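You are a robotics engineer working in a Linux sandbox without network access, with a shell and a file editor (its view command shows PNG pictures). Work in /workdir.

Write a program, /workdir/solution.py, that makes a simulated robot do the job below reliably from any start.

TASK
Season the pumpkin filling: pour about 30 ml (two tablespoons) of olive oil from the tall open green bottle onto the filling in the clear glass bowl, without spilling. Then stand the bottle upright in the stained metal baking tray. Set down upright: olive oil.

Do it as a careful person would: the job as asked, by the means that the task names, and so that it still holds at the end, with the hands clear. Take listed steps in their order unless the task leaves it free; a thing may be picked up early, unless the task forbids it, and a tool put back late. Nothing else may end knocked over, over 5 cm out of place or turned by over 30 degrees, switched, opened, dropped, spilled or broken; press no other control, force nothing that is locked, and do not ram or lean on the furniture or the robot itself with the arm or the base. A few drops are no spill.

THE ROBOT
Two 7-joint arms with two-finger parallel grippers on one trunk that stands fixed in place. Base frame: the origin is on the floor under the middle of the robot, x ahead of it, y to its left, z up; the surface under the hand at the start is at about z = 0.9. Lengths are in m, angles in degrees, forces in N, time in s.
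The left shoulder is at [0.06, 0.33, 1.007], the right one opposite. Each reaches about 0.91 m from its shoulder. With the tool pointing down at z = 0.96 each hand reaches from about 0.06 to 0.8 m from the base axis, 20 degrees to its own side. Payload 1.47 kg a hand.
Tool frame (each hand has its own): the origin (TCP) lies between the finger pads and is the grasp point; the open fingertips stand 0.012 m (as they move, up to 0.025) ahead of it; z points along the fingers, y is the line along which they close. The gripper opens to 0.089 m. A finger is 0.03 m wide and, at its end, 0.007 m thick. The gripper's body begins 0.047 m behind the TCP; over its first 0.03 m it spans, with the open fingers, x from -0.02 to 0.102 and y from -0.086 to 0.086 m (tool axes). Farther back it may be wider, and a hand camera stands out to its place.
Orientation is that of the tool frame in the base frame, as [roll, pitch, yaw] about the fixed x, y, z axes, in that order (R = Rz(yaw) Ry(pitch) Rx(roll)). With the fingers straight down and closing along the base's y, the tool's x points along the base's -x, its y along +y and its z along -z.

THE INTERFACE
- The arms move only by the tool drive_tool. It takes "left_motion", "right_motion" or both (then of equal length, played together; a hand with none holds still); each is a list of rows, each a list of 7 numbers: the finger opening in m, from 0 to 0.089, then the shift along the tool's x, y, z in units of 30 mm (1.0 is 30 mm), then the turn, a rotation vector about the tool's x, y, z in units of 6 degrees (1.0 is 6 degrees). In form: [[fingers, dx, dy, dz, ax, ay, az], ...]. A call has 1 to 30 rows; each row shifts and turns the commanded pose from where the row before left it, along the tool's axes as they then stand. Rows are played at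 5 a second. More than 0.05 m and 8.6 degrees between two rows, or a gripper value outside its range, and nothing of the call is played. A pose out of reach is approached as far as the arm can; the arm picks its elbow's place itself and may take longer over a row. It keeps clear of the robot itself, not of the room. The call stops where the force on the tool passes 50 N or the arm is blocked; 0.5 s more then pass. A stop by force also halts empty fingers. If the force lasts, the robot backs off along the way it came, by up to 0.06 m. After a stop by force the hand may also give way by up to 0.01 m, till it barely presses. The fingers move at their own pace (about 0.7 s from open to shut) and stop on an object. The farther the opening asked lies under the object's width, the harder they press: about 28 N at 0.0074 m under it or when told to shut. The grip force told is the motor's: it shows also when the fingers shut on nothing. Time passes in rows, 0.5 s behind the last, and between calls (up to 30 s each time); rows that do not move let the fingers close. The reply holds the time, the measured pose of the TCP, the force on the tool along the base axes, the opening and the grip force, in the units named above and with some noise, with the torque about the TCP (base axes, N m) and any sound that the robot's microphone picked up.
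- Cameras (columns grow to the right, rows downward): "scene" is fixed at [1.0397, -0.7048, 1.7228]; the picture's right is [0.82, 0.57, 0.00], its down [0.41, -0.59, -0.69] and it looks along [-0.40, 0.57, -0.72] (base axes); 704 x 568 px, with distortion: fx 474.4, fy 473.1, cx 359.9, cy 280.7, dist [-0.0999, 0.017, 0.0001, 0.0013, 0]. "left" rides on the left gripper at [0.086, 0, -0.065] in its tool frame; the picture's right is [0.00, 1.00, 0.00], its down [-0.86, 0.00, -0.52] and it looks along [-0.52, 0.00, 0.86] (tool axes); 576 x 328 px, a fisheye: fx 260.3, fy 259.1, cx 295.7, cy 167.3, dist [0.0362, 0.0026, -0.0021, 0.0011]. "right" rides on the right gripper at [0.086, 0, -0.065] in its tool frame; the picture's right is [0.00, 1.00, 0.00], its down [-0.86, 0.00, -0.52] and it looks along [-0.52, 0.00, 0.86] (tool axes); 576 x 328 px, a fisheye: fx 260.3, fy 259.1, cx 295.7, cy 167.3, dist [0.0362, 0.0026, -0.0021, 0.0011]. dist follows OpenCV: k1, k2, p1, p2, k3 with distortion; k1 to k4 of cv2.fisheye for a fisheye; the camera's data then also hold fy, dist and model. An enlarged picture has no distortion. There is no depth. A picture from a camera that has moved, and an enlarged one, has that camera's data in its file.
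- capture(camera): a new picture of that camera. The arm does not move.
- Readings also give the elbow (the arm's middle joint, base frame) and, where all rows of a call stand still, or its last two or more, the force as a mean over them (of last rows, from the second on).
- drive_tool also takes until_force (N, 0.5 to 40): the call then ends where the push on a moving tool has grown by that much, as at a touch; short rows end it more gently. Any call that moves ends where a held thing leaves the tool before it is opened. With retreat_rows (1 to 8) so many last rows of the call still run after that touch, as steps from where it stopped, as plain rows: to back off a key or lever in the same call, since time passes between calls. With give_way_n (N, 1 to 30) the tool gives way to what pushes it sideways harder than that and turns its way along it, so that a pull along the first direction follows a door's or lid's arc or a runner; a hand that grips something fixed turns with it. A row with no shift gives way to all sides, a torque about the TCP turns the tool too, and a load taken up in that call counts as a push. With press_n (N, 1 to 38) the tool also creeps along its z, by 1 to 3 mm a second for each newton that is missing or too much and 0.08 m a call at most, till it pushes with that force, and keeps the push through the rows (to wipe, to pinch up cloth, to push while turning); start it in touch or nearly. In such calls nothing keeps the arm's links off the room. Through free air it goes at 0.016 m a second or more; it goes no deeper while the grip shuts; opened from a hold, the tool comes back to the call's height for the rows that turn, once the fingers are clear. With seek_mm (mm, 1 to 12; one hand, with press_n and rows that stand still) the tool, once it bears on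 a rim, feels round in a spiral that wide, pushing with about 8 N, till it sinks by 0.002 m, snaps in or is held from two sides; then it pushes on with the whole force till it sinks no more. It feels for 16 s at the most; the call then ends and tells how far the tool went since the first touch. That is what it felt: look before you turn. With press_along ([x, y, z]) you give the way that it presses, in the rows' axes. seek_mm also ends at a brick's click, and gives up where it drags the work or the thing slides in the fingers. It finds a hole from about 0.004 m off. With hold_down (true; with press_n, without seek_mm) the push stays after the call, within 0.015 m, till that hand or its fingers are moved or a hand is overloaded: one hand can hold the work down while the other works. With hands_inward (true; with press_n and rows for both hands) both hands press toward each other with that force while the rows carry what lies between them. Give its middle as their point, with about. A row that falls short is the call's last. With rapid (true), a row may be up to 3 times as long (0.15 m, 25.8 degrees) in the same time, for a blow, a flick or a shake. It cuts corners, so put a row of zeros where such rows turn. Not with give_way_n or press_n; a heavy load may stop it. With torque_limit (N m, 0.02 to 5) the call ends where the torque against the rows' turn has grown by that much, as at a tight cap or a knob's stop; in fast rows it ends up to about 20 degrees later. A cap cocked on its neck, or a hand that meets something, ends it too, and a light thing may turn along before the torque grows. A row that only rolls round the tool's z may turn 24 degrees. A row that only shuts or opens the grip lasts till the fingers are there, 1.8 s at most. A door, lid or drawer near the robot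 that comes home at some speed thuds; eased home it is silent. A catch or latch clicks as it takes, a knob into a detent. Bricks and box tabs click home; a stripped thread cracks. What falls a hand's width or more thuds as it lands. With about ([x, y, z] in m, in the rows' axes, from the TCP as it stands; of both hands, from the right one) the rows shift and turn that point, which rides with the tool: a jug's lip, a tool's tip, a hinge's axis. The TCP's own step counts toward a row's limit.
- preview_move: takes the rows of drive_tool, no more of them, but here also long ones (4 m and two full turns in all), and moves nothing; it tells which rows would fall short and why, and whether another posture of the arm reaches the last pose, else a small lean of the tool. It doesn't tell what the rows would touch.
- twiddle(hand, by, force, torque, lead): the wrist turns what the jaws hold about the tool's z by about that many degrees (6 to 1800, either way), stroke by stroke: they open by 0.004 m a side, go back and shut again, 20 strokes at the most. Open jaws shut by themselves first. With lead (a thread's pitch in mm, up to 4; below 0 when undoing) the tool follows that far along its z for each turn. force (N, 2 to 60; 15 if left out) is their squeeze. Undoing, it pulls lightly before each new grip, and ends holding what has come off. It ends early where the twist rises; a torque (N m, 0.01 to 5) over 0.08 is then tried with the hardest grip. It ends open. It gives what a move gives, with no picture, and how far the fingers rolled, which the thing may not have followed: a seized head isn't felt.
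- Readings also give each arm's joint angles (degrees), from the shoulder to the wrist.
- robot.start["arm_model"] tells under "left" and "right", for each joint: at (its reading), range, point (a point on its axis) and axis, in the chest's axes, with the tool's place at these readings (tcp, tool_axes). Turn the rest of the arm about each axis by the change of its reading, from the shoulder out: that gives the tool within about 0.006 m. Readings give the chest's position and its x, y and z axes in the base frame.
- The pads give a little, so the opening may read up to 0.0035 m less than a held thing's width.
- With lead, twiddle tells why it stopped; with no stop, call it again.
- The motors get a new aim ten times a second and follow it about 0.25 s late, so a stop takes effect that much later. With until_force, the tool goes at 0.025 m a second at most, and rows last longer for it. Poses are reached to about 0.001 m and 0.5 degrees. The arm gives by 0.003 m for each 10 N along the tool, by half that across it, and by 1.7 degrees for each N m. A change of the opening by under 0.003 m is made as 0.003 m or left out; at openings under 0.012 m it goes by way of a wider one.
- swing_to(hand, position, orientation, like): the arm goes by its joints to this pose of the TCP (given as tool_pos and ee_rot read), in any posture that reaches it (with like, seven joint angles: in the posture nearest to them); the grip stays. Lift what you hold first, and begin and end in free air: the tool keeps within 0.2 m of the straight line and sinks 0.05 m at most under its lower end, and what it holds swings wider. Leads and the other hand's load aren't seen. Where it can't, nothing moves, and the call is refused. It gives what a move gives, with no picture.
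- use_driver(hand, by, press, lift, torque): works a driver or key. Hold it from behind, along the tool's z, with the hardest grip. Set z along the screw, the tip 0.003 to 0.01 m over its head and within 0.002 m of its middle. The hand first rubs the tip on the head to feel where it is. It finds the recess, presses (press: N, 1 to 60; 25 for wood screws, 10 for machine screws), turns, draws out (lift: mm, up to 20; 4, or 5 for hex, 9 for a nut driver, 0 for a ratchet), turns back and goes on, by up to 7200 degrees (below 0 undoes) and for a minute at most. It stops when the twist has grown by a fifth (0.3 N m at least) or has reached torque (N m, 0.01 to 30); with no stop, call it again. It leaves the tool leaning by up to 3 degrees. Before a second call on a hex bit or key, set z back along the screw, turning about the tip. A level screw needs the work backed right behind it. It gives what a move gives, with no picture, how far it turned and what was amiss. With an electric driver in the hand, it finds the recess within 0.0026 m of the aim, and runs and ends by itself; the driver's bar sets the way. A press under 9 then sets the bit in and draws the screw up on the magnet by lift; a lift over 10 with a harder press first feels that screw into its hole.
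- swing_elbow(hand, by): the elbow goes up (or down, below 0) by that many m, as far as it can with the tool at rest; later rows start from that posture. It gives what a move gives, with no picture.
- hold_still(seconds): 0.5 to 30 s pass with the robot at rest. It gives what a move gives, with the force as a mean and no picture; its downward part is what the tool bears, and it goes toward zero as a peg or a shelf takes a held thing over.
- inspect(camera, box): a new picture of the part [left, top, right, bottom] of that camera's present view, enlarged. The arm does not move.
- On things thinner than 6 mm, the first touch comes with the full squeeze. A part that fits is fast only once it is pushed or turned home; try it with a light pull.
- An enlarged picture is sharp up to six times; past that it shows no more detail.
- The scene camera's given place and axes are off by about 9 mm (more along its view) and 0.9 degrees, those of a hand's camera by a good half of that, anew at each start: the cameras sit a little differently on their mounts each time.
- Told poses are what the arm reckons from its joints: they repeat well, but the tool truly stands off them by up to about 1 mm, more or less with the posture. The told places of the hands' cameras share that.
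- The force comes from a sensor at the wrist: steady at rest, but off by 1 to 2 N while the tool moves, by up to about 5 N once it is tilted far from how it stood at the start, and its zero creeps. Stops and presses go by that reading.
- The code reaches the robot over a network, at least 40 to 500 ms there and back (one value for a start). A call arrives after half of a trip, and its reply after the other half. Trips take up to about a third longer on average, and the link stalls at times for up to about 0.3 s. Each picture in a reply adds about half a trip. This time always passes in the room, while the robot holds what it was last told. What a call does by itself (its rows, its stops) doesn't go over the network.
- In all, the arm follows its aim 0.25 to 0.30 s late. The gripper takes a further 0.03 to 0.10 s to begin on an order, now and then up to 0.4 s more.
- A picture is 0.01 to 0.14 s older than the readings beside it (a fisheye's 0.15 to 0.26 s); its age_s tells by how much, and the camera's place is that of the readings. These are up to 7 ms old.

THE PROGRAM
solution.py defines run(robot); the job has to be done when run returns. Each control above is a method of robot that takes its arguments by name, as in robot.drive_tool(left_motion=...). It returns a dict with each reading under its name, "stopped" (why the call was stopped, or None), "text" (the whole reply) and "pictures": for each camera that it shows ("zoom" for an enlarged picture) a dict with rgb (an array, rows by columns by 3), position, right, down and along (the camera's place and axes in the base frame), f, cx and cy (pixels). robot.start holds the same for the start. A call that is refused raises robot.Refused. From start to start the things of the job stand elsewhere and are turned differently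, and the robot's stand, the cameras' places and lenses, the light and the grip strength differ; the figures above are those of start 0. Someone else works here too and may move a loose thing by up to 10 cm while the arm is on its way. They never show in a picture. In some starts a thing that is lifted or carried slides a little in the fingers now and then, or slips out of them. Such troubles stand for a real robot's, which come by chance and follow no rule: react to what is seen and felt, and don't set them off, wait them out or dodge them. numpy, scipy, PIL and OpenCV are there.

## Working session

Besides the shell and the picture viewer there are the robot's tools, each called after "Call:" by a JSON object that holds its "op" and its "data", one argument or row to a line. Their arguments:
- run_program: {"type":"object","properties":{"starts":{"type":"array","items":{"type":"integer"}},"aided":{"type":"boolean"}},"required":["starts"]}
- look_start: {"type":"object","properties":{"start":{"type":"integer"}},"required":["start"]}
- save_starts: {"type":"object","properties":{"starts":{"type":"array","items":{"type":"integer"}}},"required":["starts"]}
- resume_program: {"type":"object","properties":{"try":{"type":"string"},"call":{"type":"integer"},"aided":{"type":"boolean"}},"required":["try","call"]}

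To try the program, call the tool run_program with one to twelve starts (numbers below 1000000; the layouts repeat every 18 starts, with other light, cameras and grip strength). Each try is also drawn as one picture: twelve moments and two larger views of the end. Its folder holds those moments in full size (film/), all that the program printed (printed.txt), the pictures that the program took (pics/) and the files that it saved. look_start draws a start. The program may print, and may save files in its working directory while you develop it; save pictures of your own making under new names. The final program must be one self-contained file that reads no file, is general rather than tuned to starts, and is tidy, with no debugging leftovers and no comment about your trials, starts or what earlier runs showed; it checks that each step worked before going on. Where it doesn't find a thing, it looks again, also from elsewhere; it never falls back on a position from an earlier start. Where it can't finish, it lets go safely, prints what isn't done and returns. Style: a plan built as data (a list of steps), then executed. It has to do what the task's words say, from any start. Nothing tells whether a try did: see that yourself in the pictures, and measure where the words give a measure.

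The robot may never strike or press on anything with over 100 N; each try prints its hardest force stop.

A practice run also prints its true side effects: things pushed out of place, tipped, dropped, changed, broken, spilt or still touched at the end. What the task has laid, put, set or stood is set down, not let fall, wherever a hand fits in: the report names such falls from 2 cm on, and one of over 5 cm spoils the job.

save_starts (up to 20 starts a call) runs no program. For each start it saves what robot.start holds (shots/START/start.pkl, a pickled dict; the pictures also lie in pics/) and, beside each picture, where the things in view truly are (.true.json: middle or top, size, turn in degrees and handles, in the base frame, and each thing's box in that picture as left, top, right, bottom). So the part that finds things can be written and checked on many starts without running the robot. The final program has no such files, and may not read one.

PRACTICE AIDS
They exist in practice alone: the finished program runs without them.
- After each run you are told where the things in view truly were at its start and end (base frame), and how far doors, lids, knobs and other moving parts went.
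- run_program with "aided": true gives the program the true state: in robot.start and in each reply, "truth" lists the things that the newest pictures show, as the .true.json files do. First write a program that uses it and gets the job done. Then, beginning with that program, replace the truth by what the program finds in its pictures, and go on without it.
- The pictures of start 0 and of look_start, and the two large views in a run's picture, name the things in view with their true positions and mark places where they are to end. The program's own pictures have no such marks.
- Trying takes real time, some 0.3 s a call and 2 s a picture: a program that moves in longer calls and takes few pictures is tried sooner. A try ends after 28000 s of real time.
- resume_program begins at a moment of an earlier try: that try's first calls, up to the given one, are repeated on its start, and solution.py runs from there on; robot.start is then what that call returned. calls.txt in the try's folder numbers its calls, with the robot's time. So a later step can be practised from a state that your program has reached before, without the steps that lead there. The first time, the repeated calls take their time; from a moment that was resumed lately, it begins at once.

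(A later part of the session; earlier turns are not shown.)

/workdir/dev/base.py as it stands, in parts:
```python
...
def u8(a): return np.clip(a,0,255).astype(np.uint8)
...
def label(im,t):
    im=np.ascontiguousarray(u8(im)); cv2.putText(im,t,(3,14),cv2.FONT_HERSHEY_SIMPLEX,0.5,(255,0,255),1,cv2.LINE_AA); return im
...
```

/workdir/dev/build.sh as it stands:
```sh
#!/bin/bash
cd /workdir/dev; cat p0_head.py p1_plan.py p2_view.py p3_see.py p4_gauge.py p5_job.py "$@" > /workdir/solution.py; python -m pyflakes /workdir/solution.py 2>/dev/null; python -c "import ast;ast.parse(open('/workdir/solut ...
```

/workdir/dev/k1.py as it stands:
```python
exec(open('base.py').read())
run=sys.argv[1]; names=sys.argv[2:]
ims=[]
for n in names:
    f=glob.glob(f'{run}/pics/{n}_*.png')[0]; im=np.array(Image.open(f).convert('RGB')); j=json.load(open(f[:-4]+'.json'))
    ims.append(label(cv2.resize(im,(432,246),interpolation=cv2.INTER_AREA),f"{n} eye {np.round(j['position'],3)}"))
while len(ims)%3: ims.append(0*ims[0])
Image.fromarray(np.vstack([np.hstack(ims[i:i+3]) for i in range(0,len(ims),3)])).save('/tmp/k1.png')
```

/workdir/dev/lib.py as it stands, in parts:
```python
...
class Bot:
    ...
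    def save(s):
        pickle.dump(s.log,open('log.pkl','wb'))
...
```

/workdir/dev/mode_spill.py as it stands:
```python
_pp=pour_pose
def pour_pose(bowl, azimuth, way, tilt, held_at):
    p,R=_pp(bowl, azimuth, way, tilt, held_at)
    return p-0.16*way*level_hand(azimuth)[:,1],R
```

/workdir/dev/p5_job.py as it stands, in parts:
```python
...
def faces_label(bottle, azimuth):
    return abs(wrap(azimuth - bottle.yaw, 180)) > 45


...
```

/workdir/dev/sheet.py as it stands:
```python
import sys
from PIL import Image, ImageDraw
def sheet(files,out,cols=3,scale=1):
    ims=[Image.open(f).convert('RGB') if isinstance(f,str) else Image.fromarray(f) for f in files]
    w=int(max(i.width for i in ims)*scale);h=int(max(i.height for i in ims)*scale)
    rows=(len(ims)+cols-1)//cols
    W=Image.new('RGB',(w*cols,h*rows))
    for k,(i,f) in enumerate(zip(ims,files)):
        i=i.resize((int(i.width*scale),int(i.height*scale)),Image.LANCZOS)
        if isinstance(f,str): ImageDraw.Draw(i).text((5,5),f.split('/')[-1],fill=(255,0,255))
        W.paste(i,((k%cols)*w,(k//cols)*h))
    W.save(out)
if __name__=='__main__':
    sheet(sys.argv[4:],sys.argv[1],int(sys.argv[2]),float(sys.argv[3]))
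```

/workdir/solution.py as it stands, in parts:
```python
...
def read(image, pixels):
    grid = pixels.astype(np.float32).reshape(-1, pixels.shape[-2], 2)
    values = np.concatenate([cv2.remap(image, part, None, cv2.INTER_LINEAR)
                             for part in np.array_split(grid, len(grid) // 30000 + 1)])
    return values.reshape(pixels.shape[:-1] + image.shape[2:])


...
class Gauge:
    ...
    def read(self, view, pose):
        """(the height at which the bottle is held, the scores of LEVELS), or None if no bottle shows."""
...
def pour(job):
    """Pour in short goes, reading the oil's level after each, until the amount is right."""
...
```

```bash
cd /workdir/dev; ./build.sh; sed -n 1,66p /workdir/solution.py; sed -n '/^# -* the job$/,$p' /workdir/solution.py | sed -n '1,130p;245,430p'
```

```text
1329 /workdir/solution.py
"""Pour about 30 ml of olive oil onto the filling, then stand the bottle in the baking tray."""
import itertools
import warnings
from dataclasses import dataclass, replace

import cv2
import numpy as np
from scipy.ndimage import gaussian_filter1d
from scipy.spatial.transform import Rotation

# The things (m). Heights on the bottle count from its bottom.
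TABLE_Z = 0.9
BOTTLE_HEIGHT, BOTTLE_HALF, BOTTLE_CORNER, NECK_RADIUS = 0.288, 0.0305, 0.0143, 0.0135
SHOULDER_HEIGHTS = np.linspace(0.19, 0.23, 9)
SHOULDER_WIDTHS = np.array([1.0, 0.99, 0.92, 0.785, 0.625, 0.445, 0.265, 0.08, 0.0])
BOWL_RADIUS, BOWL_TOP, FILLING_Z = 0.112, 1.001, 0.945
TRAY_HALF, TRAY_TOP, TRAY_FLOOR = (0.226, 0.161), 0.925, 0.902
CLUTTER_TOP = 0.93

# How the bottle is handled (m, degrees, N).
GRIP_HEIGHT = 0.125
STANDOFF = 0.10
HOVER_PITCH = 25.0
GRASP_TIERS = ((STANDOFF, (0,), 0.7), (0.075, (0,), 0.2), (0.075, (7, -7), 0.1), (0.075, (14, -14), 0.0))
CARRY_GAP = 0.045
OPEN, SHUT = 0.089, 0.0
LEG_POSES = 8
LIFT_SLIDE, POUR_SLIDE, CARRY_SLIDE = 0.012, 0.03, 0.045
BOTTLE_MOVED, BOWL_MOVED = 0.025, 0.035
LEAST_WEIGHT = 3.5
MOST_SETBACKS = 20

# The pour.
POUR_ML, POUR_SLACK = 30.0, 2.0
FIRST_SHARE = 0.7
ML_PER_M = 2900.0
ONSET_EMPTY, ONSET_PER_M = 96.2, 82.0
FLOW_ML, FLOW_POWER = 0.86, 2.45
GLASS_BEND = ((0.1898, 0.1968, 0.222), (-0.0041, 0.0014, 0.0005))
DWELL_ROWS = 8
MOST_GOES = 6

# The robot.
WATCH_HEIGHT = 1.29
WATCH_POSTS = (((0.25, 0.42, 1.38), (0.48, -0.05, 0.95)), ((0.45, 0.48, 1.36), (0.42, -0.05, 0.95)))
ROW_SHIFT, ROW_TURN, ROWS_A_CALL = 0.03, np.radians(6), 30
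HANDS = ("right", "left")
CAMERAS = ("scene",) + HANDS
CAMERA_PLACE = np.array([0.086, 0.0, -0.065])
CAMERA_AXES = Rotation.from_matrix([[0, 1, 0], [-0.856, 0, -0.517], [-0.517, 0, 0.856]]).as_matrix()
UP = np.array([0.0, 0.0, 1.0])


class Trouble(Exception):
    """A step did not work out."""


class Cramped(Trouble):
    """A step did not work out for lack of room; another grasp may do."""


class Hopeless(Trouble):
    """A step did not work out, and trying it again would do harm."""


# ---------------------------------------------------------------- geometry
# ---------------------------------------------------------------- the job

class Job:
    """What is known and what has been done so far."""

    def __init__(self, robot):
        self.arms = Hardware(robot)
        self.bottle = self.bowl = self.tray = None
        self.watching = {}
        self.grasp = self.gauge = self.station = None
        self.cramped = []
        self.hand_is = "away"
        self.label_ahead = False
        self.tare = 0.0
        self.held_at = GRIP_HEIGHT
        self.trail = []
        self.oil = Oil()
        self.poured = 0.0

    @property
    def hand(self):
        return self.grasp.hand

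    @property
    def idle(self):
        return HANDS[1 - HANDS.index(self.hand)]

    @property
    def pose(self):
        return self.arms.pose(self.hand)

    def arm(self, **things):
        """The working arm's model, what it has to keep clear of, and its joints."""
        room = Room(self.arms.balls(self.idle), self.bowl, **things)
        return self.arms.models[self.hand], room, self.arms.joints(self.hand)

    def has_poured(self):
        return self.poured > POUR_ML - POUR_SLACK

    def is_finished(self):
        """Whether a new look over the table has shown that nothing is left to do."""
        return self.has_poured() and self.hand_is == "away" and well_inside(self.tray, self.bottle.xy, 0.045)


def look_over_table(job):
    """Find the three things with all cameras; if one is missing, look again from other places."""
    arms = job.arms
    for eye, target in WATCH_POSTS:
        for hand, side in zip(HANDS, (-1, 1)):
            (tcp, axes), post = arms.pose(hand), watch_pose(np.multiply(eye, (1, side, 1)), target)
            arms.move(hand, [(at(0.3 * tcp + 0.7 * post[0], WATCH_HEIGHT), axes), post])
            job.watching[hand] = arms.joints(hand)
        views = [arms.look(camera) for camera in CAMERAS]
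        bottle, bowl, tray = spot_bottle(views), find_bowl(views), find_tray(views)
        if bottle is not None:
            middle = at(bottle.xy, TABLE_Z + 0.11)
            closer = [arms.zoom(hand, view, middle, 0.16) for hand, view in zip(HANDS, views[1:])]
            bottle = fit_bottle(closer, bottle, 0.03)
        missing = [name for name, thing in (("bottle", bottle), ("bowl", bowl), ("tray", tray)) if thing is None]
        if not missing:
            job.bottle, job.bowl, job.tray = face_clear_side(closer, bottle), bowl, tray
            return
    raise Trouble(f"no {' and no '.join(missing)} in sight")


def faces_label(bottle, azimuth):
    return abs(wrap(azimuth - bottle.yaw, 180)) > 45


def reach_over_bottle(job):
    """Choose the arm and the side, best one where the oil shows through clear glass, and go above it."""
    def liking(option):
        failures = sum(other.hand == option.hand and abs(wrap(other.azimuth - option.azimuth)) < 30
                       for other in job.cramped)
        return (0.7 if faces_label(job.bottle, option.azimuth) else 1.0) * 0.4 ** failures

    joints = {hand: job.arms.joints(hand) for hand in HANDS}
    grasp = plan_grasp(job.arms.models, joints, job.bottle.xy, job.bottle.yaw, job.bowl, job.tray, liking)
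    if grasp is None:
        raise Trouble("neither arm has room to take the bottle")
    job.grasp, job.hand_is = grasp, "above"
    job.arms.swing(job.hand, grasp.hover)


def line_up(job):
    """Bring the open hand square behind the bottle, looking anew after every larger move."""
    grasp = job.grasp
    for _ in range(5):
        bottle, here = fit_bottle([job.arms.look(job.hand)], job.bottle, 0.12), job.pose
        if bottle is None or np.linalg.norm(bottle.xy - job.bottle.xy) > BOTTLE_MOVED:
            raise Trouble("the bottle is no longer where it was")
        azimuth = azimuth_of(here[1]) + wrap(bottle.yaw + grasp.skew - azimuth_of(here[1]), 90)
        hover, near, around = grasp_poses(bottle.xy, azimuth, grasp.standoff)
        route = [hover, near] if job.hand_is == "above" else [near]
        model, room, joints = job.arm(bottle=bottle.xy)
        least, joints = rehearse(model, room, joints, through(here, route))
        if min(least, rehearse_entry(model, room, joints, near, around)[0]) <= 0:
            raise Cramped("the bottle stands awkwardly for this grasp")
        job.bottle, job.label_ahead, job.hand_is = bottle, faces_label(bottle, azimuth), "behind"
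        job.arms.move(job.hand, route)
        if alike(here, near, 0.015, 6.0):
            return
    raise Trouble("the bottle does not stay in one place")


def grip_bottle(job):
    arms, (tcp, axes) = job.arms, job.pose
    job.hand_is = "around"
    arms.move(job.hand, [(tcp + job.grasp.standoff * axes[:, 2], axes)], step=0.015)
    job.tare = arms.upward_force(job.hand)
    gap = arms.fingers(job.hand, SHUT)
    if not 2 * BOTTLE_HALF - 0.006 < gap < 2 * BOTTLE_HALF + 0.012:
        raise Trouble(f"the fingers shut to {1000 * gap:.0f} mm, which is not the bottle's width")
    job.gauge = Gauge(arms.look(job.hand), job.pose)
    job.held_at = job.gauge.first_held_at
    if job.gauge.clearness < 0.5:
        raise Trouble("the bottle is not seen square between the fingers")


def bears_bottle(job):
    return job.tare - job.arms.upward_force(job.hand) > LEAST_WEIGHT


def see_hold(job):
    """See at what height the upright bottle is held, and note what shows of the oil. Gives the view, or None."""
    view = job.arms.look(job.hand)
    reading = job.gauge.read(view, job.pose)
    if reading is None:
        return None
    job.held_at = reading[0]


def carry_to_tray(job):
    """Carry the bottle over the tray in short legs, and go after the tray if it has been moved."""
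    if look_at_tray(job) is None:
        raise Trouble("the tray is not to be seen")
    for _ in range(4):
        plan = plan_set_down(*job.arm(held_at=job.held_at), job.tray)
        if plan is None:
            raise Cramped("the tray is out of reach with this grasp")
        route = through(job.pose, plan[1], step=0.02, angle=10)
        while route:
            route = carry_one_leg(job, route)
            check_hold(job, CARRY_SLIDE if route else np.inf)
        look_at_tray(job)
        if well_inside(job.tray, job.pose[0], 0.08):
            return
    raise Trouble("the tray does not stay in one place")


def lower_bottle(job):
    """Lower the bottle, the last of the way very slowly, until what lies under it takes its weight."""
    for depth in (0.008, 0.02, 0.02):
        tcp, axes = job.pose
        standing = TABLE_Z + job.held_at
        close, lowest = (at(tcp, min(tcp[2], standing + 0.01)), axes), (at(tcp, standing - depth), axes)
        way = line((tcp, axes), close, step=0.005) + line(close, lowest, step=0.0015)
        if job.arms.drive(job.hand, way, until_force=4):
            job.arms.drive(job.hand, [(job.pose[0] - 0.0015 * UP, axes)])
        if not bears_bottle(job):
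            return
    raise Trouble("nothing takes the bottle's weight")


def set_down(job):
    """Lower the bottle, and make sure that it is the tray's floor that it has met."""
    lower_bottle(job)
    if see_hold(job) and job.pose[0][2] - job.held_at > TRAY_FLOOR + 0.01:
        carry(job, [])
        raise Trouble("the bottle has met something higher than the tray's floor")


def let_go(job):
    """Open the fingers and draw them back from the standing bottle."""
    if job.arms.fingers(job.hand, OPEN) < OPEN - 0.01:
        raise Trouble("the fingers do not open")
    job.hand_is, (tcp, axes) = "around", job.pose
    job.bottle = Bottle(tcp[:2], azimuth_of(axes) + 90 * job.label_ahead)
    job.arms.move(job.hand, [(tcp - job.grasp.standoff * axes[:, 2], axes)], step=0.015)
    job.hand_is = "behind"


def check_result(job):
    bottle = fit_bottle([job.arms.look(job.hand)], job.bottle, 0.03)
    look_at_tray(job)
    if bottle is None or not well_inside(job.tray, bottle.xy, 0.045):
        raise Trouble("the bottle is not seen standing in the tray")


def rise(job):
    """Take the empty hand up and away from the bottle, as far as there is room."""
    tcp, axes = job.pose
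    model, room, joints = job.arm()
    way = line(job.pose, grasp_poses(tcp + job.grasp.standoff * axes[:, 2], azimuth_of(axes), job.grasp.standoff)[0])
    while way and rehearse(model, room, joints, way, -0.3)[0] <= -0.3:
        way.pop()
    job.hand_is = "above"
    if way:
        job.arms.follow(job.hand, way)


def release(job):
    """Stand a held bottle back where it was taken from, and get the fingers off it."""
    if job.hand_is == "holding" and bears_bottle(job):
        while job.trail:
            carry(job, job.trail[::-1][:LEG_POSES])
            del job.trail[-LEG_POSES:]
            see_hold(job)
        lower_bottle(job)
    if job.hand_is in ("holding", "around"):
        let_go(job)


def withdraw(job):
    """Take the working arm back to where it watches the table from."""
    release(job)
    if job.hand_is == "behind":
        rise(job)
    if job.hand_is == "above":
        job.arms.swing(job.hand, job.watching[job.hand])
        job.hand_is = "away"


def give_up_grasp(job):
    job.cramped.append(job.grasp)
    withdraw(job)


def withdraw_on_the_spot(job):
    """Stand a held bottle down right where it is, and withdraw."""
    job.trail = []
    withdraw(job)


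@dataclass(frozen=True)
class Step:
    """One step of the plan. If it fails, remedy is run and the plan goes on from the step resume."""
    name: str
    action: object
    remedy: object
    resume: object
    needless: object = Job.is_finished


PLAN = [
    Step("find the bottle, the bowl and the tray", look_over_table, withdraw, look_over_table, lambda job: False),
    Step("reach over the bottle", reach_over_bottle, withdraw, look_over_table),
    Step("line up with the bottle", line_up, withdraw, look_over_table),
    Step("grip the bottle", grip_bottle, release, line_up),
    Step("lift the bottle", lift_bottle, release, line_up),
    Step("carry the bottle to the bowl", carry_to_bowl, release, line_up, Job.has_poured),
    Step("pour the oil onto the filling", pour, release, line_up, Job.has_poured),
    Step("carry the bottle to the tray", carry_to_tray, release, line_up),
    Step("set the bottle down in the tray", set_down, release, line_up),
    Step("let go of the bottle", let_go, release, check_result),
    Step("see that the bottle stands in the tray", check_result, withdraw, look_over_table),
    Step("take the hand clear", rise, release, check_result),
]


def recover(job, remedy):
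    """Run a remedy, and tell whether it worked."""
    try:
        remedy(job)
    except Trouble as trouble:
        print(f"Could not recover: {trouble}.")
        return False
    return True


def run(robot):
    job, index, setbacks = Job(robot), 0, 0
    while index < len(PLAN):
        step = PLAN[index]
        try:
            if not step.needless(job):
                step.action(job)
            index += 1
        except Trouble as trouble:
            print(f"Could not {step.name}: {trouble}.")
            setbacks += 1
            if isinstance(trouble, Cramped):
                step = replace(step, remedy=give_up_grasp, resume=look_over_table)
            if isinstance(trouble, Hopeless) or setbacks > MOST_SETBACKS or not recover(job, step.remedy):
                break
            index = [other.action for other in PLAN].index(step.resume)
    else:
        print(f"Done: about {job.poured:.0f} ml poured, and the bottle stands in the tray.")
        return
    if not recover(job, withdraw):
        recover(job, withdraw_on_the_spot)
    undone = [step.name for step in PLAN[index:] if not step.needless(job)]
    print(f"Not done: {'; '.join(undone)}. About {job.poured:.0f} ml are poured.")
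```

```bash
cd /workdir/dev; python - <<'EOF'
def sub(f,pairs):
    s=open(f).read()
    for a,b in pairs:
        assert s.count(a)==1,(f,a,s.count(a))
        s=s.replace(a,b)
    open(f,'w').write(s)
sub('p0_head.py',[
("GRASP_TIERS = (","# Grasps are sought in tiers: (stand-off, skews against the bottle's face, the worth that ends the search).\nGRASP_TIERS = ("),
("# The pour.\n","# The pour (ml, m, degrees).\n"),
("GLASS_BEND = (","# (Heights at which a line of sight enters the bottle, how much deeper the oil's far edge then seems to lie).\nGLASS_BEND = ("),
])
EOF
sed -i 's|# (Heights at which a line of sight enters the bottle, how much deeper the oil.s far edge then seems to lie).|# The glass shifts a line of sight: (heights at which it enters the bottle, the shift along the level).|' p0_head.py
./build.sh; sed -n 20,44p /workdir/solution.py; awk 'length>120' /workdir/solution.py; cp /workdir/solution.py good_v2.py
```

```text
1331 /workdir/solution.py
# How the bottle is handled (m, degrees, N).
GRIP_HEIGHT = 0.125
STANDOFF = 0.10
HOVER_PITCH = 25.0
# Grasps are sought in tiers: (stand-off, skews against the bottle's face, the worth that ends the search).
GRASP_TIERS = ((STANDOFF, (0,), 0.7), (0.075, (0,), 0.2), (0.075, (7, -7), 0.1), (0.075, (14, -14), 0.0))
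CARRY_GAP = 0.045
OPEN, SHUT = 0.089, 0.0
LEG_POSES = 8
LIFT_SLIDE, POUR_SLIDE, CARRY_SLIDE = 0.012, 0.03, 0.045
BOTTLE_MOVED, BOWL_MOVED = 0.025, 0.035
LEAST_WEIGHT = 3.5
MOST_SETBACKS = 20

# The pour (ml, m, degrees).
POUR_ML, POUR_SLACK = 30.0, 2.0
FIRST_SHARE = 0.7
ML_PER_M = 2900.0
ONSET_EMPTY, ONSET_PER_M = 96.2, 82.0
FLOW_ML, FLOW_POWER = 0.86, 2.45
# The glass shifts a line of sight: (heights at which it enters the bottle, the shift along the level).
GLASS_BEND = ((0.1898, 0.1968, 0.222), (-0.0041, 0.0014, 0.0005))
DWELL_ROWS = 8
MOST_GOES = 6
```

Call:
{"op": "run_program", "data": {
  "starts": [302,303,304,305,306,307,315,333,309,312,308,321]
}}

```text
start 302: the program ran to its end; ended at 100 s after 70 calls; force stops 0; side effects: none; picture: runs/015_start302/film.png
truly, at the start (base frame, m): olive oil bottle middle [0.466, 0.033, 1.044], turned -145.0 degrees; glass mixing bowl middle [0.703, 0.102, 0.951], turned -90.0 degrees; baking tray top [0.696, -0.298, 0.902], turned 95.0 degrees; lid middle [0.4, -0.3, 0.91], turned -90.0 degrees
truly, at the end (base frame, m): olive oil bottle middle [0.689, -0.29, 1.046], turned 155.0 degrees; glass mixing bowl middle [0.703, 0.102, 0.951], turned -90.0 degrees; baking tray top [0.696, -0.298, 0.902], turned 95.0 degrees; stained baking tray middle [0.696, -0.298, 0.912], turned 95.0 degrees; lid middle [0.4, -0.3, 0.91], turned -90.0 degrees; burnt pumpkin scrap middle [0.612, -0.439, 0.904], turned 94.0 degrees
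Tipped to 88.0 degrees: 25 ml poured so far.
Tipped to 87.2 degrees: 30 ml poured so far.
Done: about 30 ml poured, and the bottle stands in the tray.

start 303: the program ran to its end; ended at 122 s after 82 calls; force stops 0; side effects: none; picture: runs/015_start303/film.png
truly, at the start (base frame, m): olive oil bottle middle [0.274, 0.033, 1.044], turned 32.0 degrees; glass mixing bowl middle [0.603, 0.056, 0.951], turned -4.0 degrees; baking tray top [0.689, -0.31, 0.902], turned -89.0 degrees; pumpkin filling middle [0.603, 0.052, 0.932]; lid middle [0.4, -0.35, 0.91], turned -90.0 degrees
truly, at the end (base frame, m): olive oil bottle middle [0.681, -0.304, 1.046], turned -29.0 degrees; glass mixing bowl middle [0.603, 0.056, 0.951], turned -4.0 degrees; baking tray top [0.689, -0.31, 0.902], turned -89.0 degrees; stained baking tray middle [0.689, -0.31, 0.912], turned -89.0 degrees; piece of pasta dough middle [0.569, -0.63, 0.916]; lid middle [0.4, -0.35, 0.91], turned -90.0 degrees; piece of pasta dough middle [0.689, -0.644, 0.917]; burnt pumpkin scrap middle [0.782, -0.176, 0.904], turned -90.0 degrees
Tipped to 87.2 degrees: 17 ml poured so far.
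Tipped to 87.0 degrees: 38 ml poured so far.
Done: about 38 ml poured, and the bottle stands in the tray.

start 304: the program ran to its end; ended at 106 s after 74 calls; force stops 0; side effects: none; picture: runs/015_start304/film.png
truly, at the start (base frame, m): olive oil bottle middle [0.255, -0.14, 1.044], turned -157.0 degrees; glass mixing bowl middle [0.703, 0.052, 0.951], turned -90.0 degrees; baking tray top [0.689, -0.31, 0.902], turned -89.0 degrees
truly, at the end (base frame, m): olive oil bottle middle [0.665, -0.274, 1.046], turned -177.0 degrees; glass mixing bowl middle [0.703, 0.052, 0.951], turned -90.0 degrees; baking tray top [0.689, -0.31, 0.902], turned -89.0 degrees; stained baking tray middle [0.689, -0.31, 0.912], turned -89.0 degrees; burnt pumpkin scrap middle [0.782, -0.176, 0.904], turned -90.0 degrees; piece of pasta dough middle [0.688, -0.645, 0.917]; piece of pasta dough middle [0.569, -0.63, 0.916]; lid middle [0.4, -0.35, 0.91], turned -90.0 degrees; tablespoon middle [0.925, -0.31, 0.909], turned -86.0 degrees; egg middle [0.816, -0.668, 0.928], turned 107.0 degrees; fork middle [0.985, -0.32, 0.911], turned -93.0 degrees; piece of pasta dough middle [0.682, -0.739, 0.917]; ramekin middle [0.94, -0.61, 0.923], turned -90.0 degrees; china egg rest middle [0.815, -0.7, 0.907], turned -90.0 degrees; piece of pasta dough middle [0.573, -0.733, 0.916]; egg middle [0.816, -0.74, 0.928], turned 107.0 degrees
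Tipped to 86.7 degrees: 20 ml poured so far.
Tipped to 86.3 degrees: 30 ml poured so far.
Done: about 30 ml poured, and the bottle stands in the tray.

start 305: the program ran to its end; ended at 123 s after 81 calls; force stops 0; side effects: none; picture: runs/015_start305/film.png
truly, at the start (base frame, m): olive oil bottle middle [0.48, 0.025, 1.044], turned -3.0 degrees; glass mixing bowl middle [0.703, 0.102, 0.951], turned -90.0 degrees; baking tray top [0.689, -0.26, 0.902], turned -89.0 degrees; lid middle [0.4, -0.3, 0.91], turned -90.0 degrees; pumpkin filling middle [0.698, 0.101, 0.932]
truly, at the end (base frame, m): olive oil bottle middle [0.688, -0.248, 1.046], turned -21.0 degrees; glass mixing bowl middle [0.703, 0.102, 0.951], turned -90.0 degrees; baking tray top [0.689, -0.26, 0.902], turned -89.0 degrees; stained baking tray middle [0.689, -0.26, 0.912], turned -89.0 degrees; lid middle [0.4, -0.3, 0.91], turned -90.0 degrees; burnt pumpkin scrap middle [0.782, -0.126, 0.904], turned -90.0 degrees
Could not lift the bottle: the bottle has slipped from the grip.
Tipped to 85.3 degrees: 17 ml poured so far.
Tipped to 85.1 degrees: 34 ml poured so far.
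Done: about 34 ml poured, and the bottle stands in the tray.

start 306: the program ran to its end; ended at 110 s after 73 calls; force stops 0; side effects: none; picture: runs/015_start306/film.png
truly, at the start (base frame, m): olive oil bottle middle [0.439, 0.095, 1.044], turned 38.0 degrees; glass mixing bowl middle [0.753, 0.102, 0.951], turned -90.0 degrees; baking tray top [0.739, -0.26, 0.902], turned -89.0 degrees; lid middle [0.45, -0.3, 0.91], turned -90.0 degrees
truly, at the end (base frame, m): olive oil bottle middle [0.719, -0.254, 1.046], turned -23.0 degrees; glass mixing bowl middle [0.753, 0.102, 0.951], turned -90.0 degrees; baking tray top [0.739, -0.26, 0.902], turned -89.0 degrees; stained baking tray middle [0.739, -0.26, 0.912], turned -89.0 degrees; lid middle [0.45, -0.3, 0.91], turned -90.0 degrees; burnt pumpkin scrap middle [0.832, -0.126, 0.904], turned -90.0 degrees
Tipped to 85.1 degrees: 19 ml poured so far.
Tipped to 84.8 degrees: 31 ml poured so far.
Done: about 31 ml poured, and the bottle stands in the tray.

start 307: the program ran to its end; ended at 106 s after 70 calls; force stops 0; side effects: none; picture: runs/015_start307/film.png
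truly, at the start (base frame, m): olive oil bottle middle [0.492, 0.035, 1.044], turned -174.0 degrees; glass mixing bowl middle [0.717, 0.091, 0.951], turned 10.0 degrees; baking tray top [0.716, -0.306, 0.902], turned 91.0 degrees; lid middle [0.4, -0.3, 0.91], turned -90.0 degrees
truly, at the end (base frame, m): olive oil bottle middle [0.708, -0.28, 1.046], turned 166.0 degrees; glass mixing bowl middle [0.717, 0.091, 0.951], turned 10.0 degrees; stained baking tray middle [0.716, -0.306, 0.912], turned 91.0 degrees; lid middle [0.4, -0.3, 0.91], turned -90.0 degrees; burnt pumpkin scrap middle [0.621, -0.44, 0.904], turned 90.0 degrees
Tipped to 87.2 degrees: 22 ml poured so far.
Tipped to 86.6 degrees: 30 ml poured so far.
Done: about 30 ml poured, and the bottle stands in the tray.

start 315: the program ran to its end; ended at 153 s after 93 calls; force stops 0; side effects: none; picture: runs/015_start315/film.png
truly, at the start (base frame, m): olive oil bottle middle [0.472, -0.309, 1.044], turned -104.0 degrees; glass mixing bowl middle [0.702, 0.052, 0.951], turned -90.0 degrees; baking tray top [0.689, -0.31, 0.902], turned -89.0 degrees; lid middle [0.4, -0.35, 0.91], turned -90.0 degrees
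truly, at the end (base frame, m): olive oil bottle middle [0.673, -0.294, 1.046], turned -122.0 degrees; glass mixing bowl middle [0.702, 0.052, 0.951], turned -90.0 degrees; stained baking tray middle [0.689, -0.31, 0.912], turned -89.0 degrees; lid middle [0.4, -0.35, 0.91], turned -90.0 degrees; piece of pasta dough middle [0.569, -0.63, 0.916]; piece of pasta dough middle [0.689, -0.644, 0.917]
truly, parts that move: right table drawer slides from 0 (shut) to 360 (open) mm: 0 at the start, 0 to 0 on the way, 0 at the end
Could not lift the bottle: the bottle has slid 26 mm down in the fingers.
Tipped to 88.9 degrees: 20 ml poured so far.
Tipped to 88.5 degrees: 31 ml poured so far.
Done: about 31 ml poured, and the bottle stands in the tray.

start 333: the program ran to its end; ended at 165 s after 105 calls; force stops 0; side effects: none; picture: runs/015_start333/film.png
truly, at the start (base frame, m): olive oil bottle middle [0.472, -0.309, 1.044], turned -104.0 degrees; glass mixing bowl middle [0.703, 0.052, 0.951], turned -90.0 degrees; baking tray top [0.689, -0.31, 0.902], turned -89.0 degrees; lid middle [0.4, -0.35, 0.91], turned -90.0 degrees
truly, at the end (base frame, m): olive oil bottle middle [0.67, -0.269, 1.046], turned -63.0 degrees; glass mixing bowl middle [0.703, 0.052, 0.951], turned -90.0 degrees; baking tray top [0.689, -0.31, 0.902], turned -89.0 degrees; stained baking tray middle [0.689, -0.31, 0.912], turned -89.0 degrees; pumpkin filling middle [0.698, 0.051, 0.932]; lid middle [0.4, -0.35, 0.91], turned -90.0 degrees
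Could not line up with the bottle: the bottle is no longer where it was.
Could not line up with the bottle: the bottle is no longer where it was.
Tipped to 88.8 degrees: 20 ml poured so far.
Tipped to 88.4 degrees: 30 ml poured so far.
Done: about 30 ml poured, and the bottle stands in the tray.

start 309: the program ran to its end; ended at 150 s after 93 calls; force stops 0; side effects: none; picture: runs/015_start309/film.png
truly, at the start (base frame, m): olive oil bottle middle [0.325, -0.011, 1.044], turned -121.0 degrees; glass mixing bowl middle [0.702, 0.052, 0.951], turned -90.0 degrees; baking tray top [0.689, -0.31, 0.902], turned -89.0 degrees; pumpkin filling middle [0.698, 0.051, 0.932]; lid middle [0.4, -0.35, 0.91], turned -90.0 degrees
truly, at the end (base frame, m): olive oil bottle middle [0.679, -0.298, 1.046], turned -65.0 degrees; glass mixing bowl middle [0.702, 0.052, 0.951], turned -90.0 degrees; baking tray top [0.689, -0.31, 0.902], turned -89.0 degrees; stained baking tray middle [0.689, -0.31, 0.912], turned -89.0 degrees; lid middle [0.4, -0.35, 0.91], turned -90.0 degrees; pumpkin filling middle [0.698, 0.051, 0.932]
Could not lift the bottle: the bottle has slid 26 mm down in the fingers.
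Tipped to 86.9 degrees: 19 ml poured so far.
Tipped to 86.6 degrees: 30 ml poured so far.
Done: about 30 ml poured, and the bottle stands in the tray.

start 312: the program ran to its end; ended at 108 s after 76 calls; force stops 0; side effects: none; picture: runs/015_start312/film.png
truly, at the start (base frame, m): olive oil bottle middle [0.261, -0.146, 1.044], turned 72.0 degrees; glass mixing bowl middle [0.702, 0.152, 0.951], turned -90.0 degrees; baking tray top [0.689, -0.21, 0.902], turned -89.0 degrees; lid middle [0.4, -0.25, 0.91], turned -90.0 degrees; stained baking tray middle [0.689, -0.21, 0.912], turned -89.0 degrees
truly, at the end (base frame, m): olive oil bottle middle [0.686, -0.211, 1.046], turned 113.0 degrees; glass mixing bowl middle [0.702, 0.152, 0.951], turned -90.0 degrees; baking tray top [0.689, -0.21, 0.902], turned -89.0 degrees; stained baking tray middle [0.689, -0.21, 0.912], turned -89.0 degrees; burnt pumpkin scrap middle [0.782, -0.076, 0.904], turned -90.0 degrees; pumpkin filling middle [0.698, 0.151, 0.932]; lid middle [0.4, -0.25, 0.91], turned -90.0 degrees; pasta machine crank middle [0.239, -0.702, 0.978], turned to 0.0 degrees (shut 0.0, open 360.0); pasta machine geared roller middle [0.275, -0.728, 0.998], turned to 0.0 degrees (shut 0.0, open 360.0)
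truly, parts that move: pasta machine crank turns from 0 (shut) to 360 (open) degrees: 0 at the start, 0 to 0 on the way, 0 at the end; pasta machine geared roller turns from 0 (shut) to 360 (open) degrees: 0 at the start, 0 to 0 on the way, 0 at the end
Tipped to 87.5 degrees: 22 ml poured so far.
Tipped to 86.9 degrees: 33 ml poured so far.
Done: about 33 ml poured, and the bottle stands in the tray.

start 308: the program ran to its end; ended at 102 s after 71 calls; force stops 0; side effects: none; picture: runs/015_start308/film.png
truly, at the start (base frame, m): olive oil bottle middle [0.289, -0.074, 1.044], turned -75.0 degrees; glass mixing bowl middle [0.702, 0.052, 0.951], turned -90.0 degrees; baking tray top [0.689, -0.31, 0.902], turned -89.0 degrees; lid middle [0.4, -0.35, 0.91], turned -90.0 degrees; pumpkin filling middle [0.698, 0.051, 0.932]
truly, at the end (base frame, m): olive oil bottle middle [0.675, -0.345, 1.046], turned -135.0 degrees; glass mixing bowl middle [0.702, 0.052, 0.951], turned -90.0 degrees; baking tray top [0.689, -0.31, 0.902], turned -89.0 degrees; stained baking tray middle [0.689, -0.31, 0.912], turned -89.0 degrees; piece of pasta dough middle [0.569, -0.63, 0.916]; lid middle [0.4, -0.35, 0.91], turned -90.0 degrees; piece of pasta dough middle [0.689, -0.644, 0.917]; piece of pasta dough middle [0.573, -0.733, 0.916]
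truly, parts that move: right table drawer slides from 0 (shut) to 360 (open) mm: 0 at the start, 0 to 0 on the way, 0 at the end
Tipped to 86.2 degrees: 22 ml poured so far.
Tipped to 85.6 degrees: 33 ml poured so far.
Done: about 33 ml poured, and the bottle stands in the tray.

start 321: the program ran to its end; ended at 113 s after 77 calls; force stops 0; side effects: none; picture: runs/015_start321/film.png
truly, at the start (base frame, m): olive oil bottle middle [0.274, 0.033, 1.044], turned 32.0 degrees; glass mixing bowl middle [0.603, 0.056, 0.951], turned -4.0 degrees; baking tray top [0.689, -0.31, 0.902], turned -89.0 degrees; pumpkin filling middle [0.603, 0.052, 0.932]
truly, at the end (base frame, m): olive oil bottle middle [0.675, -0.31, 1.046], turned -28.0 degrees; glass mixing bowl middle [0.603, 0.056, 0.951], turned -4.0 degrees; baking tray top [0.689, -0.31, 0.902], turned -89.0 degrees; stained baking tray middle [0.689, -0.31, 0.912], turned -89.0 degrees; piece of pasta dough middle [0.569, -0.63, 0.916]; lid middle [0.4, -0.35, 0.91], turned -90.0 degrees; piece of pasta dough middle [0.688, -0.645, 0.917]; burnt pumpkin scrap middle [0.782, -0.176, 0.904], turned -90.0 degrees; egg middle [0.816, -0.668, 0.928], turned 107.0 degrees
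Tipped to 88.3 degrees: 22 ml poured so far.
Tipped to 87.7 degrees: 29 ml poured so far.
Done: about 29 ml poured, and the bottle stands in the tray.
```

```bash
cd /workdir/dev; cmp /workdir/solution.py good_v2.py && echo same; for s in 303 305 333; do echo "== $s"; ls /workdir/runs/015_start$s/pics | grep -v json | sed 's/.png//' | tr '\n' ' '; echo; awk '{printf "%s:%s %s | ", $1,$2,substr($4,1,4)}' /workdir/runs/015_start$s/calls.txt | head -c 1700; echo; done; cat /workdir/runs/015_start303/pics/000_right.json
```

```text
same
== 303
000_left 000_right 000_scene 007_scene 008_right 009_left 010_zoom 011_zoom 015_right 018_right 024_right 028_right 030_right 031_scene 032_left 035_right 036_scene 037_left 040_right 041_scene 042_left 049_right 052_right 056_right 058_right 059_scene 060_left 067_right 070_right 071_scene 072_left 075_right 079_right 083_right 084_scene 085_left 090_right 093_right 095_scene 096_left 
1:6.7 driv | 2:7.6 driv | 3:14.3 driv | 4:15.2 driv | 5:15.4 capt | 6:15.7 capt | 7:16.1 capt | 8:18.9 insp | 9:19.2 insp | 10:21.8 swin | 11:24.1 swin | 12:24.3 capt | 13:28.4 driv | 14:28.5 capt | 15:30.0 driv | 16:32.1 driv | 17:33.4 hold | 18:35.6 driv | 19:35.8 capt | 20:38.1 driv | 21:39.4 hold | 22:39.6 capt | 23:41.5 hold | 24:41.6 capt | 25:42.4 capt | 26:42.6 capt | 27:45.9 driv | 28:47.1 hold | 29:47.3 capt | 30:48.0 capt | 31:48.2 capt | 32:50.0 driv | 33:51.2 hold | 34:51.4 capt | 35:52.1 capt | 36:52.3 capt | 37:53.9 driv | 38:57.7 driv | 39:63.6 driv | 40:64.9 hold | 41:65.1 capt | 42:67.0 driv | 43:68.3 hold | 44:68.5 capt | 45:70.4 driv | 46:71.6 hold | 47:71.8 capt | 48:73.7 hold | 49:73.9 capt | 50:74.6 capt | 51:74.9 capt | 52:76.6 driv | 53:80.4 driv | 54:86.6 driv | 55:87.9 hold | 56:88.1 capt | 57:89.9 driv | 58:91.2 hold | 59:91.4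 capt | 60:92.2 capt | 61:92.4 capt | 62:95.7 driv | 63:97.0 hold | 64:97.2 capt | 65:100.2 driv | 66:101.5 hold | 67:101.6 capt | 68:103.7 driv | 69:105.0 hold | 70:105.2 capt | 71:105.9 capt | 72:106.1 capt | 73:110.6 driv | 74:111.5 driv | 75:112.8 hold | 76:113.0 capt | 77:115.3 driv | 78:117.4 driv | 79:117.6 capt | 80:118.2 capt | 81:118.6 capt | 82:121.5 driv | 
== 305
000_left 000_right 000_scene 007_scene 008_right 009_left 010_zoom 011_zoom 016_right 019_right 025_right 032_right 035_right 041_right 044_right 047_right 048_scene 049_left 052_right 054_scene 055_left 058_right 059_scene 060_left 067_right 069_right 070_scene 071_left 078_right 079_scene 080_left 083_right 084_scene 085_left 090_right 093_right 095_scene 096_left 
1:6.7 driv | 2:7.6 driv | 3:14.3 driv | 4:15.3 driv | 5:15.5 capt | 6:15.8 capt | 7:16.4 capt | 8:19.5 insp | 9:19.8 insp | 10:22.6 swin | 11:24.7 swin | 12:26.7 swin | 13:26.9 capt | 14:30.1 driv | 15:30.3 capt | 16:31.8 driv | 17:33.9 driv | 18:35.2 hold | 19:37.1 driv | 20:37.3 capt | 21:40.0 driv | 22:41.3 hold | 23:42.6 hold | 24:43.8 driv | 25:45.9 driv | 26:46.1 capt | 27:47.6 driv | 28:47.9 capt | 29:49.2 driv | 30:51.3 driv | 31:52.6 hold | 32:54.5 driv | 33:54.7 capt | 34:56.8 driv | 35:58.1 hold | 36:58.3 capt | 37:60.1 hold | 38:60.3 capt | 39:61.0 capt | 40:61.3 capt | 41:64.6 driv | 42:65.9 hold | 43:66.1 capt | 44:66.9 capt | 45:67.2 capt | 46:69.8 driv | 47:71.0 hold | 48:71.2 capt | 49:72.0 capt | 50:72.3 capt | 51:74.0 driv | 52:77.9 driv | 53:83.9 driv | 54:85.2 hold | 55:85.3 capt | 56:87.2 hold | 57:87.4 capt | 58:88.1 capt | 59:88.4 capt | 60:90.0 driv | 61:93.9 driv | 62:99.9 driv | 63:101.2 hold | 64:101.3 capt | 65:102.1 capt | 66:102.4 capt | 67:105.5 driv | 68:106.8 hold | 69:107.0 capt | 70:107.8 capt | 71:108.1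 capt | 72:112.6 driv | 73:113.5 driv | 74:114.8 hold | 75:115.0 capt | 76:117.4 driv | 77:119.5 driv | 78:119.7 capt | 79:120.3 capt | 80:120.6 capt | 81:123.3 driv | 
== 333
000_left 000_right 000_scene 006_scene 007_right 008_left 009_zoom 010_zoom 017_right 025_scene 026_right 027_left 028_zoom 029_zoom 033_left 039_scene 040_right 041_left 042_zoom 043_zoom 047_left 050_left 056_left 060_left 062_left 063_scene 064_right 068_left 069_scene 070_right 074_left 075_scene 076_right 079_left 080_scene 081_right 088_left 090_left 091_scene 092_right 098_left 099_scene 100_right 103_left 107_left 110_left 111_scene 112_right 117_left 120_left 121_scene 122_right 
1:6.4 driv | 2:13.2 driv | 3:14.4 driv | 4:14.7 capt | 5:15.0 capt | 6:15.6 capt | 7:18.7 insp | 8:19.1 insp | 9:22.1 swin | 10:24.0 swin | 11:25.8 swin | 12:27.7 swin | 13:27.9 capt | 14:30.2 swin | 15:32.1 swin | 16:34.0 swin | 17:36.2 swin | 18:37.4 driv | 19:38.5 driv | 20:38.8 capt | 21:39.1 capt | 22:39.7 capt | 23:42.3 insp | 24:42.7 insp | 25:45.5 swin | 26:47.2 swin | 27:47.5 capt | 28:49.8 swin | 29:51.8 swin | 30:53.0 driv | 31:54.2 driv | 32:54.4 capt | 33:54.8 capt | 34:55.3 capt | 35:58.2 insp | 36:58.5 insp | 37:61.8 swin | 38:64.3 swin | 39:64.5 capt | 40:68.6 driv | 41:68.9 capt | 42:70.3 driv | 43:72.7 driv | 44:74.0 hold | 45:75.9 driv | 46:76.2 capt | 47:79.3 driv | 48:80.6 hold | 49:80.8 capt | 50:82.7 hold | 51:82.9 capt | 52:83.7 capt | 53:84.1 capt | 54:87.4 driv | 55:88.7 hold | 56:88.9 capt | 57:89.7 capt | 58:90.1 capt | 59:93.6 driv | 60:94.9 hold | 61:95.1 capt | 62:95.9 capt | 63:96.2 capt | 64:98.6 driv | 65:99.9 hold | 66:100.2 capt | 67:100.9 capt | 68:101.3 capt | 69:103.2 driv | 70:107.0 driv | 71:113.1 driv | 72:114.4 hold | 73:114.6 capt | 74:116.5 hold | 75:116.7 capt | 76:117.5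 capt | 77:117.8 capt | 78:119.5 driv | 79:123.4 driv | 80:129.4 driv | 81:130.7 hold | 82:130.9 capt | 83:131.8 capt | 84:132.1 capt | 85:135.5 driv | 86:136.9 hold | 87:137.1 capt | 88:140.6 driv | 89:141.9 hold | 90:142.2 capt | 91:145.2 driv | 92:146.5 hold | 93:146.8 capt | 94:147.6 capt | 95:147.9 capt | 96:153.0 driv | 97:154.0 driv | 98:155.4 hold | 99:155.6 capt | 100:158.0 driv | 101:160.2 driv | 102:160.4 capt | 103:161.1 capt | 104:161.4 capt | 105:164.4 driv | 
{"position": [0.276, -0.1453, 1.2991], "right": [-0.0017, 1.0, -0.003], "down": [0.8557, 0.003, 0.5175], "along": [0.5175, -0.0018, -0.8557], "f": 260.3, "cx": 295.7, "cy": 167.3, "fy": 259.1, "dist": [0.0362, 0.0026, -0.0021, 0.0011], "model": "fisheye", "age_s": 0.251}
```

```bash
cd /workdir/dev; python k1.py /workdir/runs/015_start333 006 007 008 009 010 017 028 029 033 042 043 047; cp /tmp/k1.png /tmp/k333.png
cat > k2.py <<'EOF'
exec(open('base.py').read())
ims=[]
for run,names in (('303','040 049 052 058 067 070'),('305','058 067 069 078')):
    for n in names.split():
        f=glob.glob(f'/workdir/runs/015_start{run}/pics/{n}_*.png')[0]; im=np.array(Image.open(f).convert('RGB'))[100:280,170:420]
        im=255*(im/255.)**0.7
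        ims.append(label(cv2.resize(u8(im),None,fx=1.7,fy=1.7,interpolation=cv2.INTER_CUBIC),f"{run} {n}"))
while len(ims)%3: ims.append(0*ims[0])
Image.fromarray(np.vstack([np.hstack(ims[i:i+3]) for i in range(0,len(ims),3)])).save('/tmp/k2.png')
EOF
python k2.py
```

```text
(no output)
```

View /tmp/k333.png

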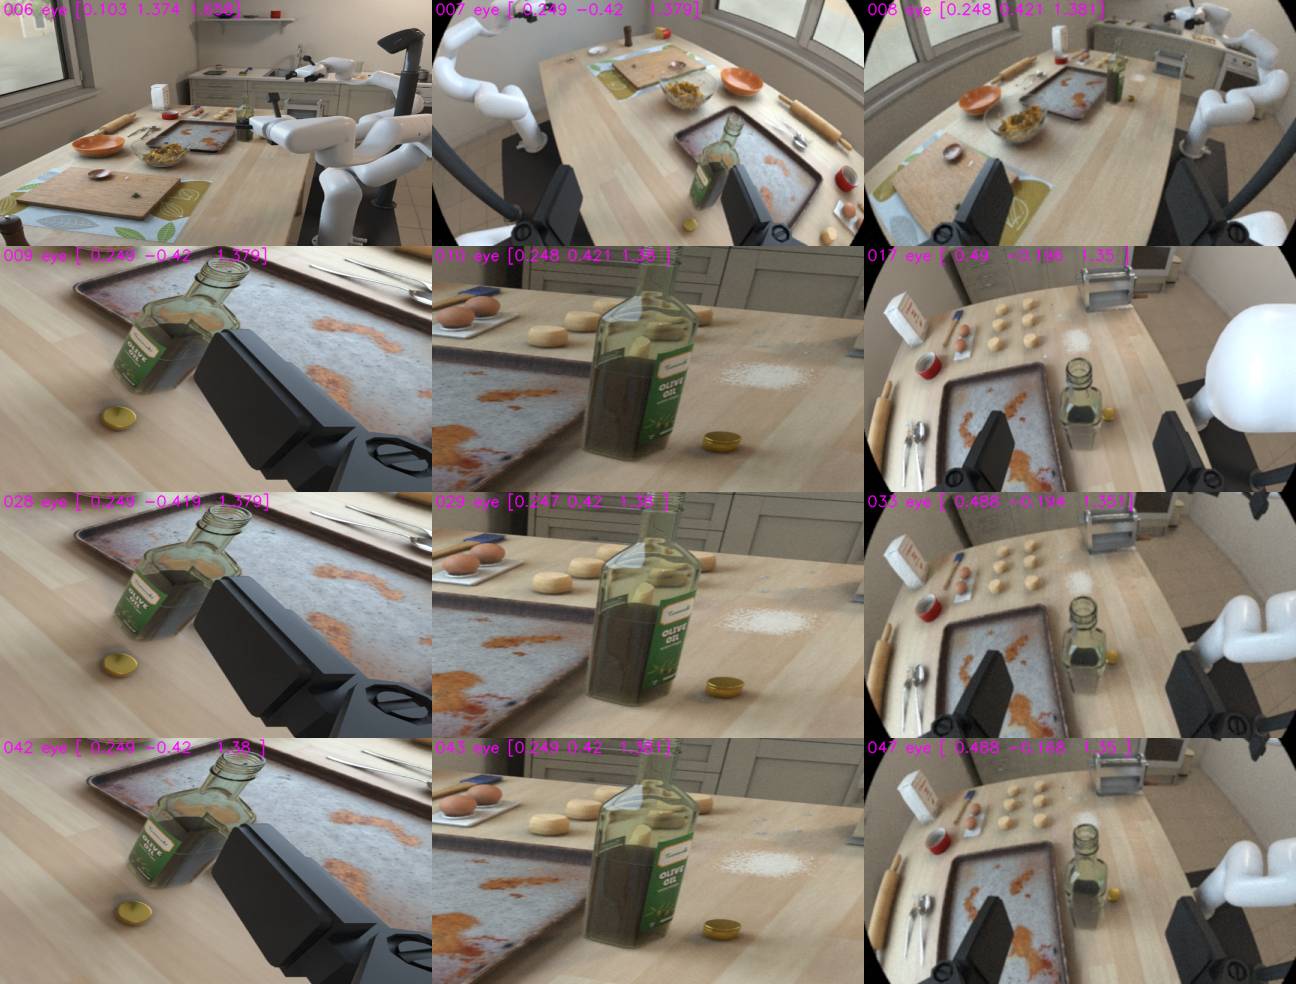

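View /tmp/k2.png

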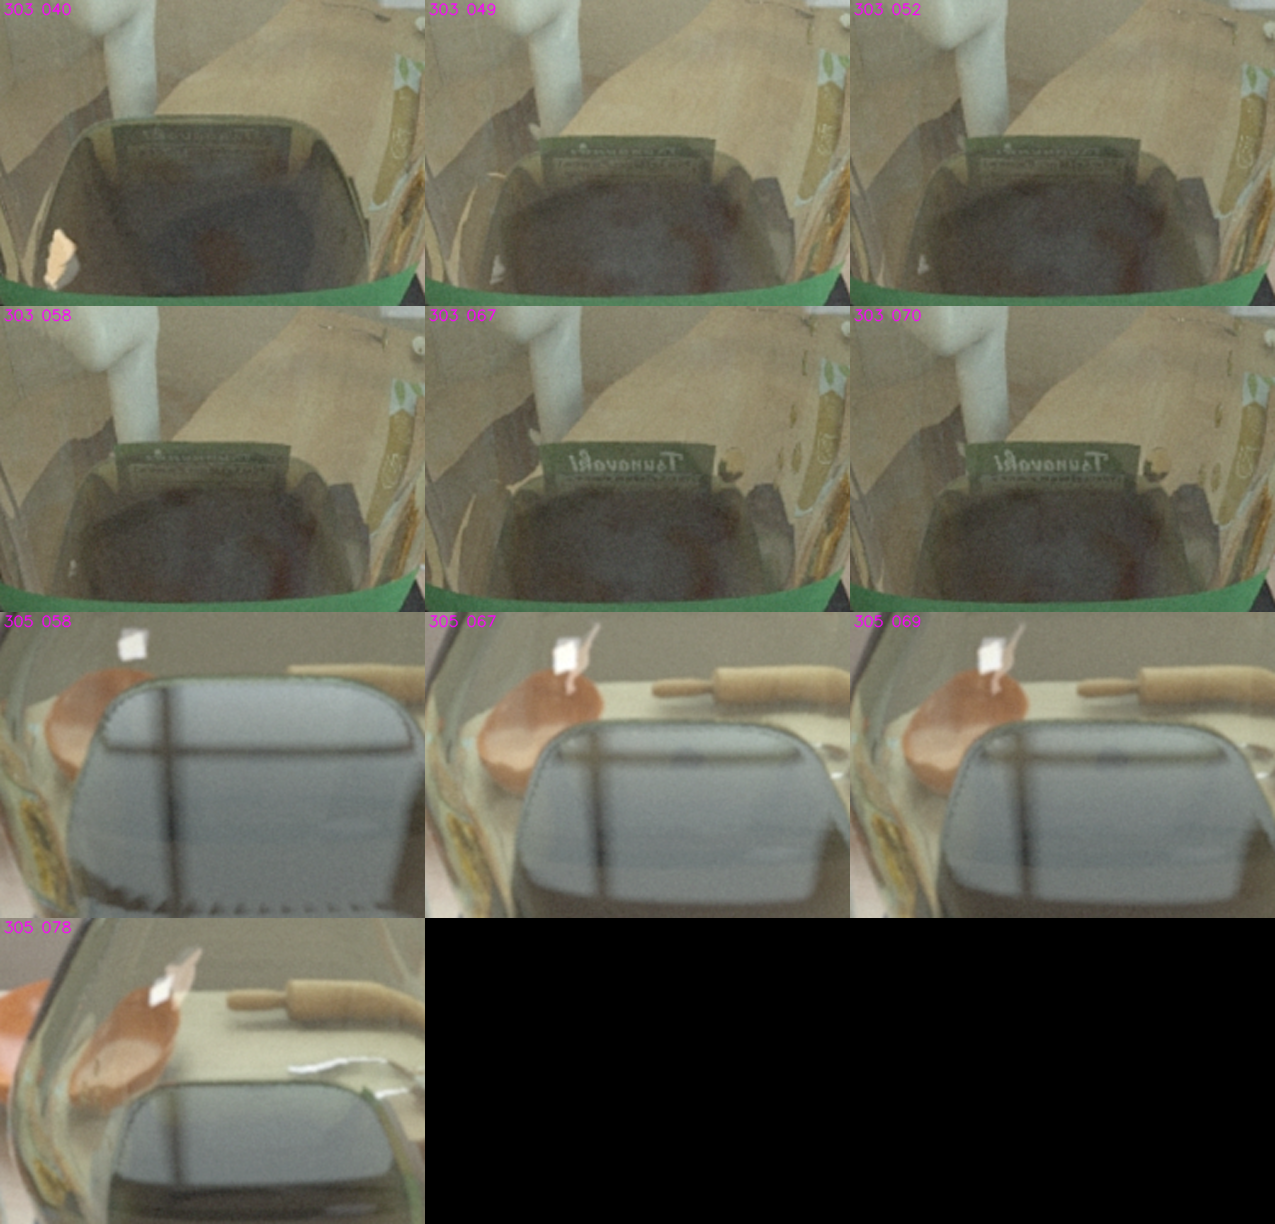

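```bash
cd /workdir/dev; cat mode_label.py; cat > mode_label2.py <<'EOF'
# practice only: prefer the grasp that faces the label
_pg=plan_grasp
def plan_grasp(models,joints,bottle,yaw,bowl,tray,liking):
    if bottle[1]<-0.25: return _pg(models,joints,bottle,yaw,bowl,tray,liking)
    return _pg(models,joints,bottle,yaw,bowl,tray,lambda o:1.0 if faces_label(JOB[0].bottle,o.azimuth) else 0.3)
EOF
./build.sh aid2.py mode_spill.py mode_label2.py
```

```text
_pg=plan_grasp
def plan_grasp(models, joints, bottle, yaw, bowl, tray, liking):
    if int(abs(JOB[0].arms.robot.start['pictures']['scene']['cx'])*10)%LABEL_EVERY==0:
        return _pg(models, joints, bottle, yaw, bowl, tray, lambda o:1.45-liking(o))
    return _pg(models, joints, bottle, yaw, bowl, tray, liking)
LABEL_EVERY=2
1374 /workdir/solution.py
```

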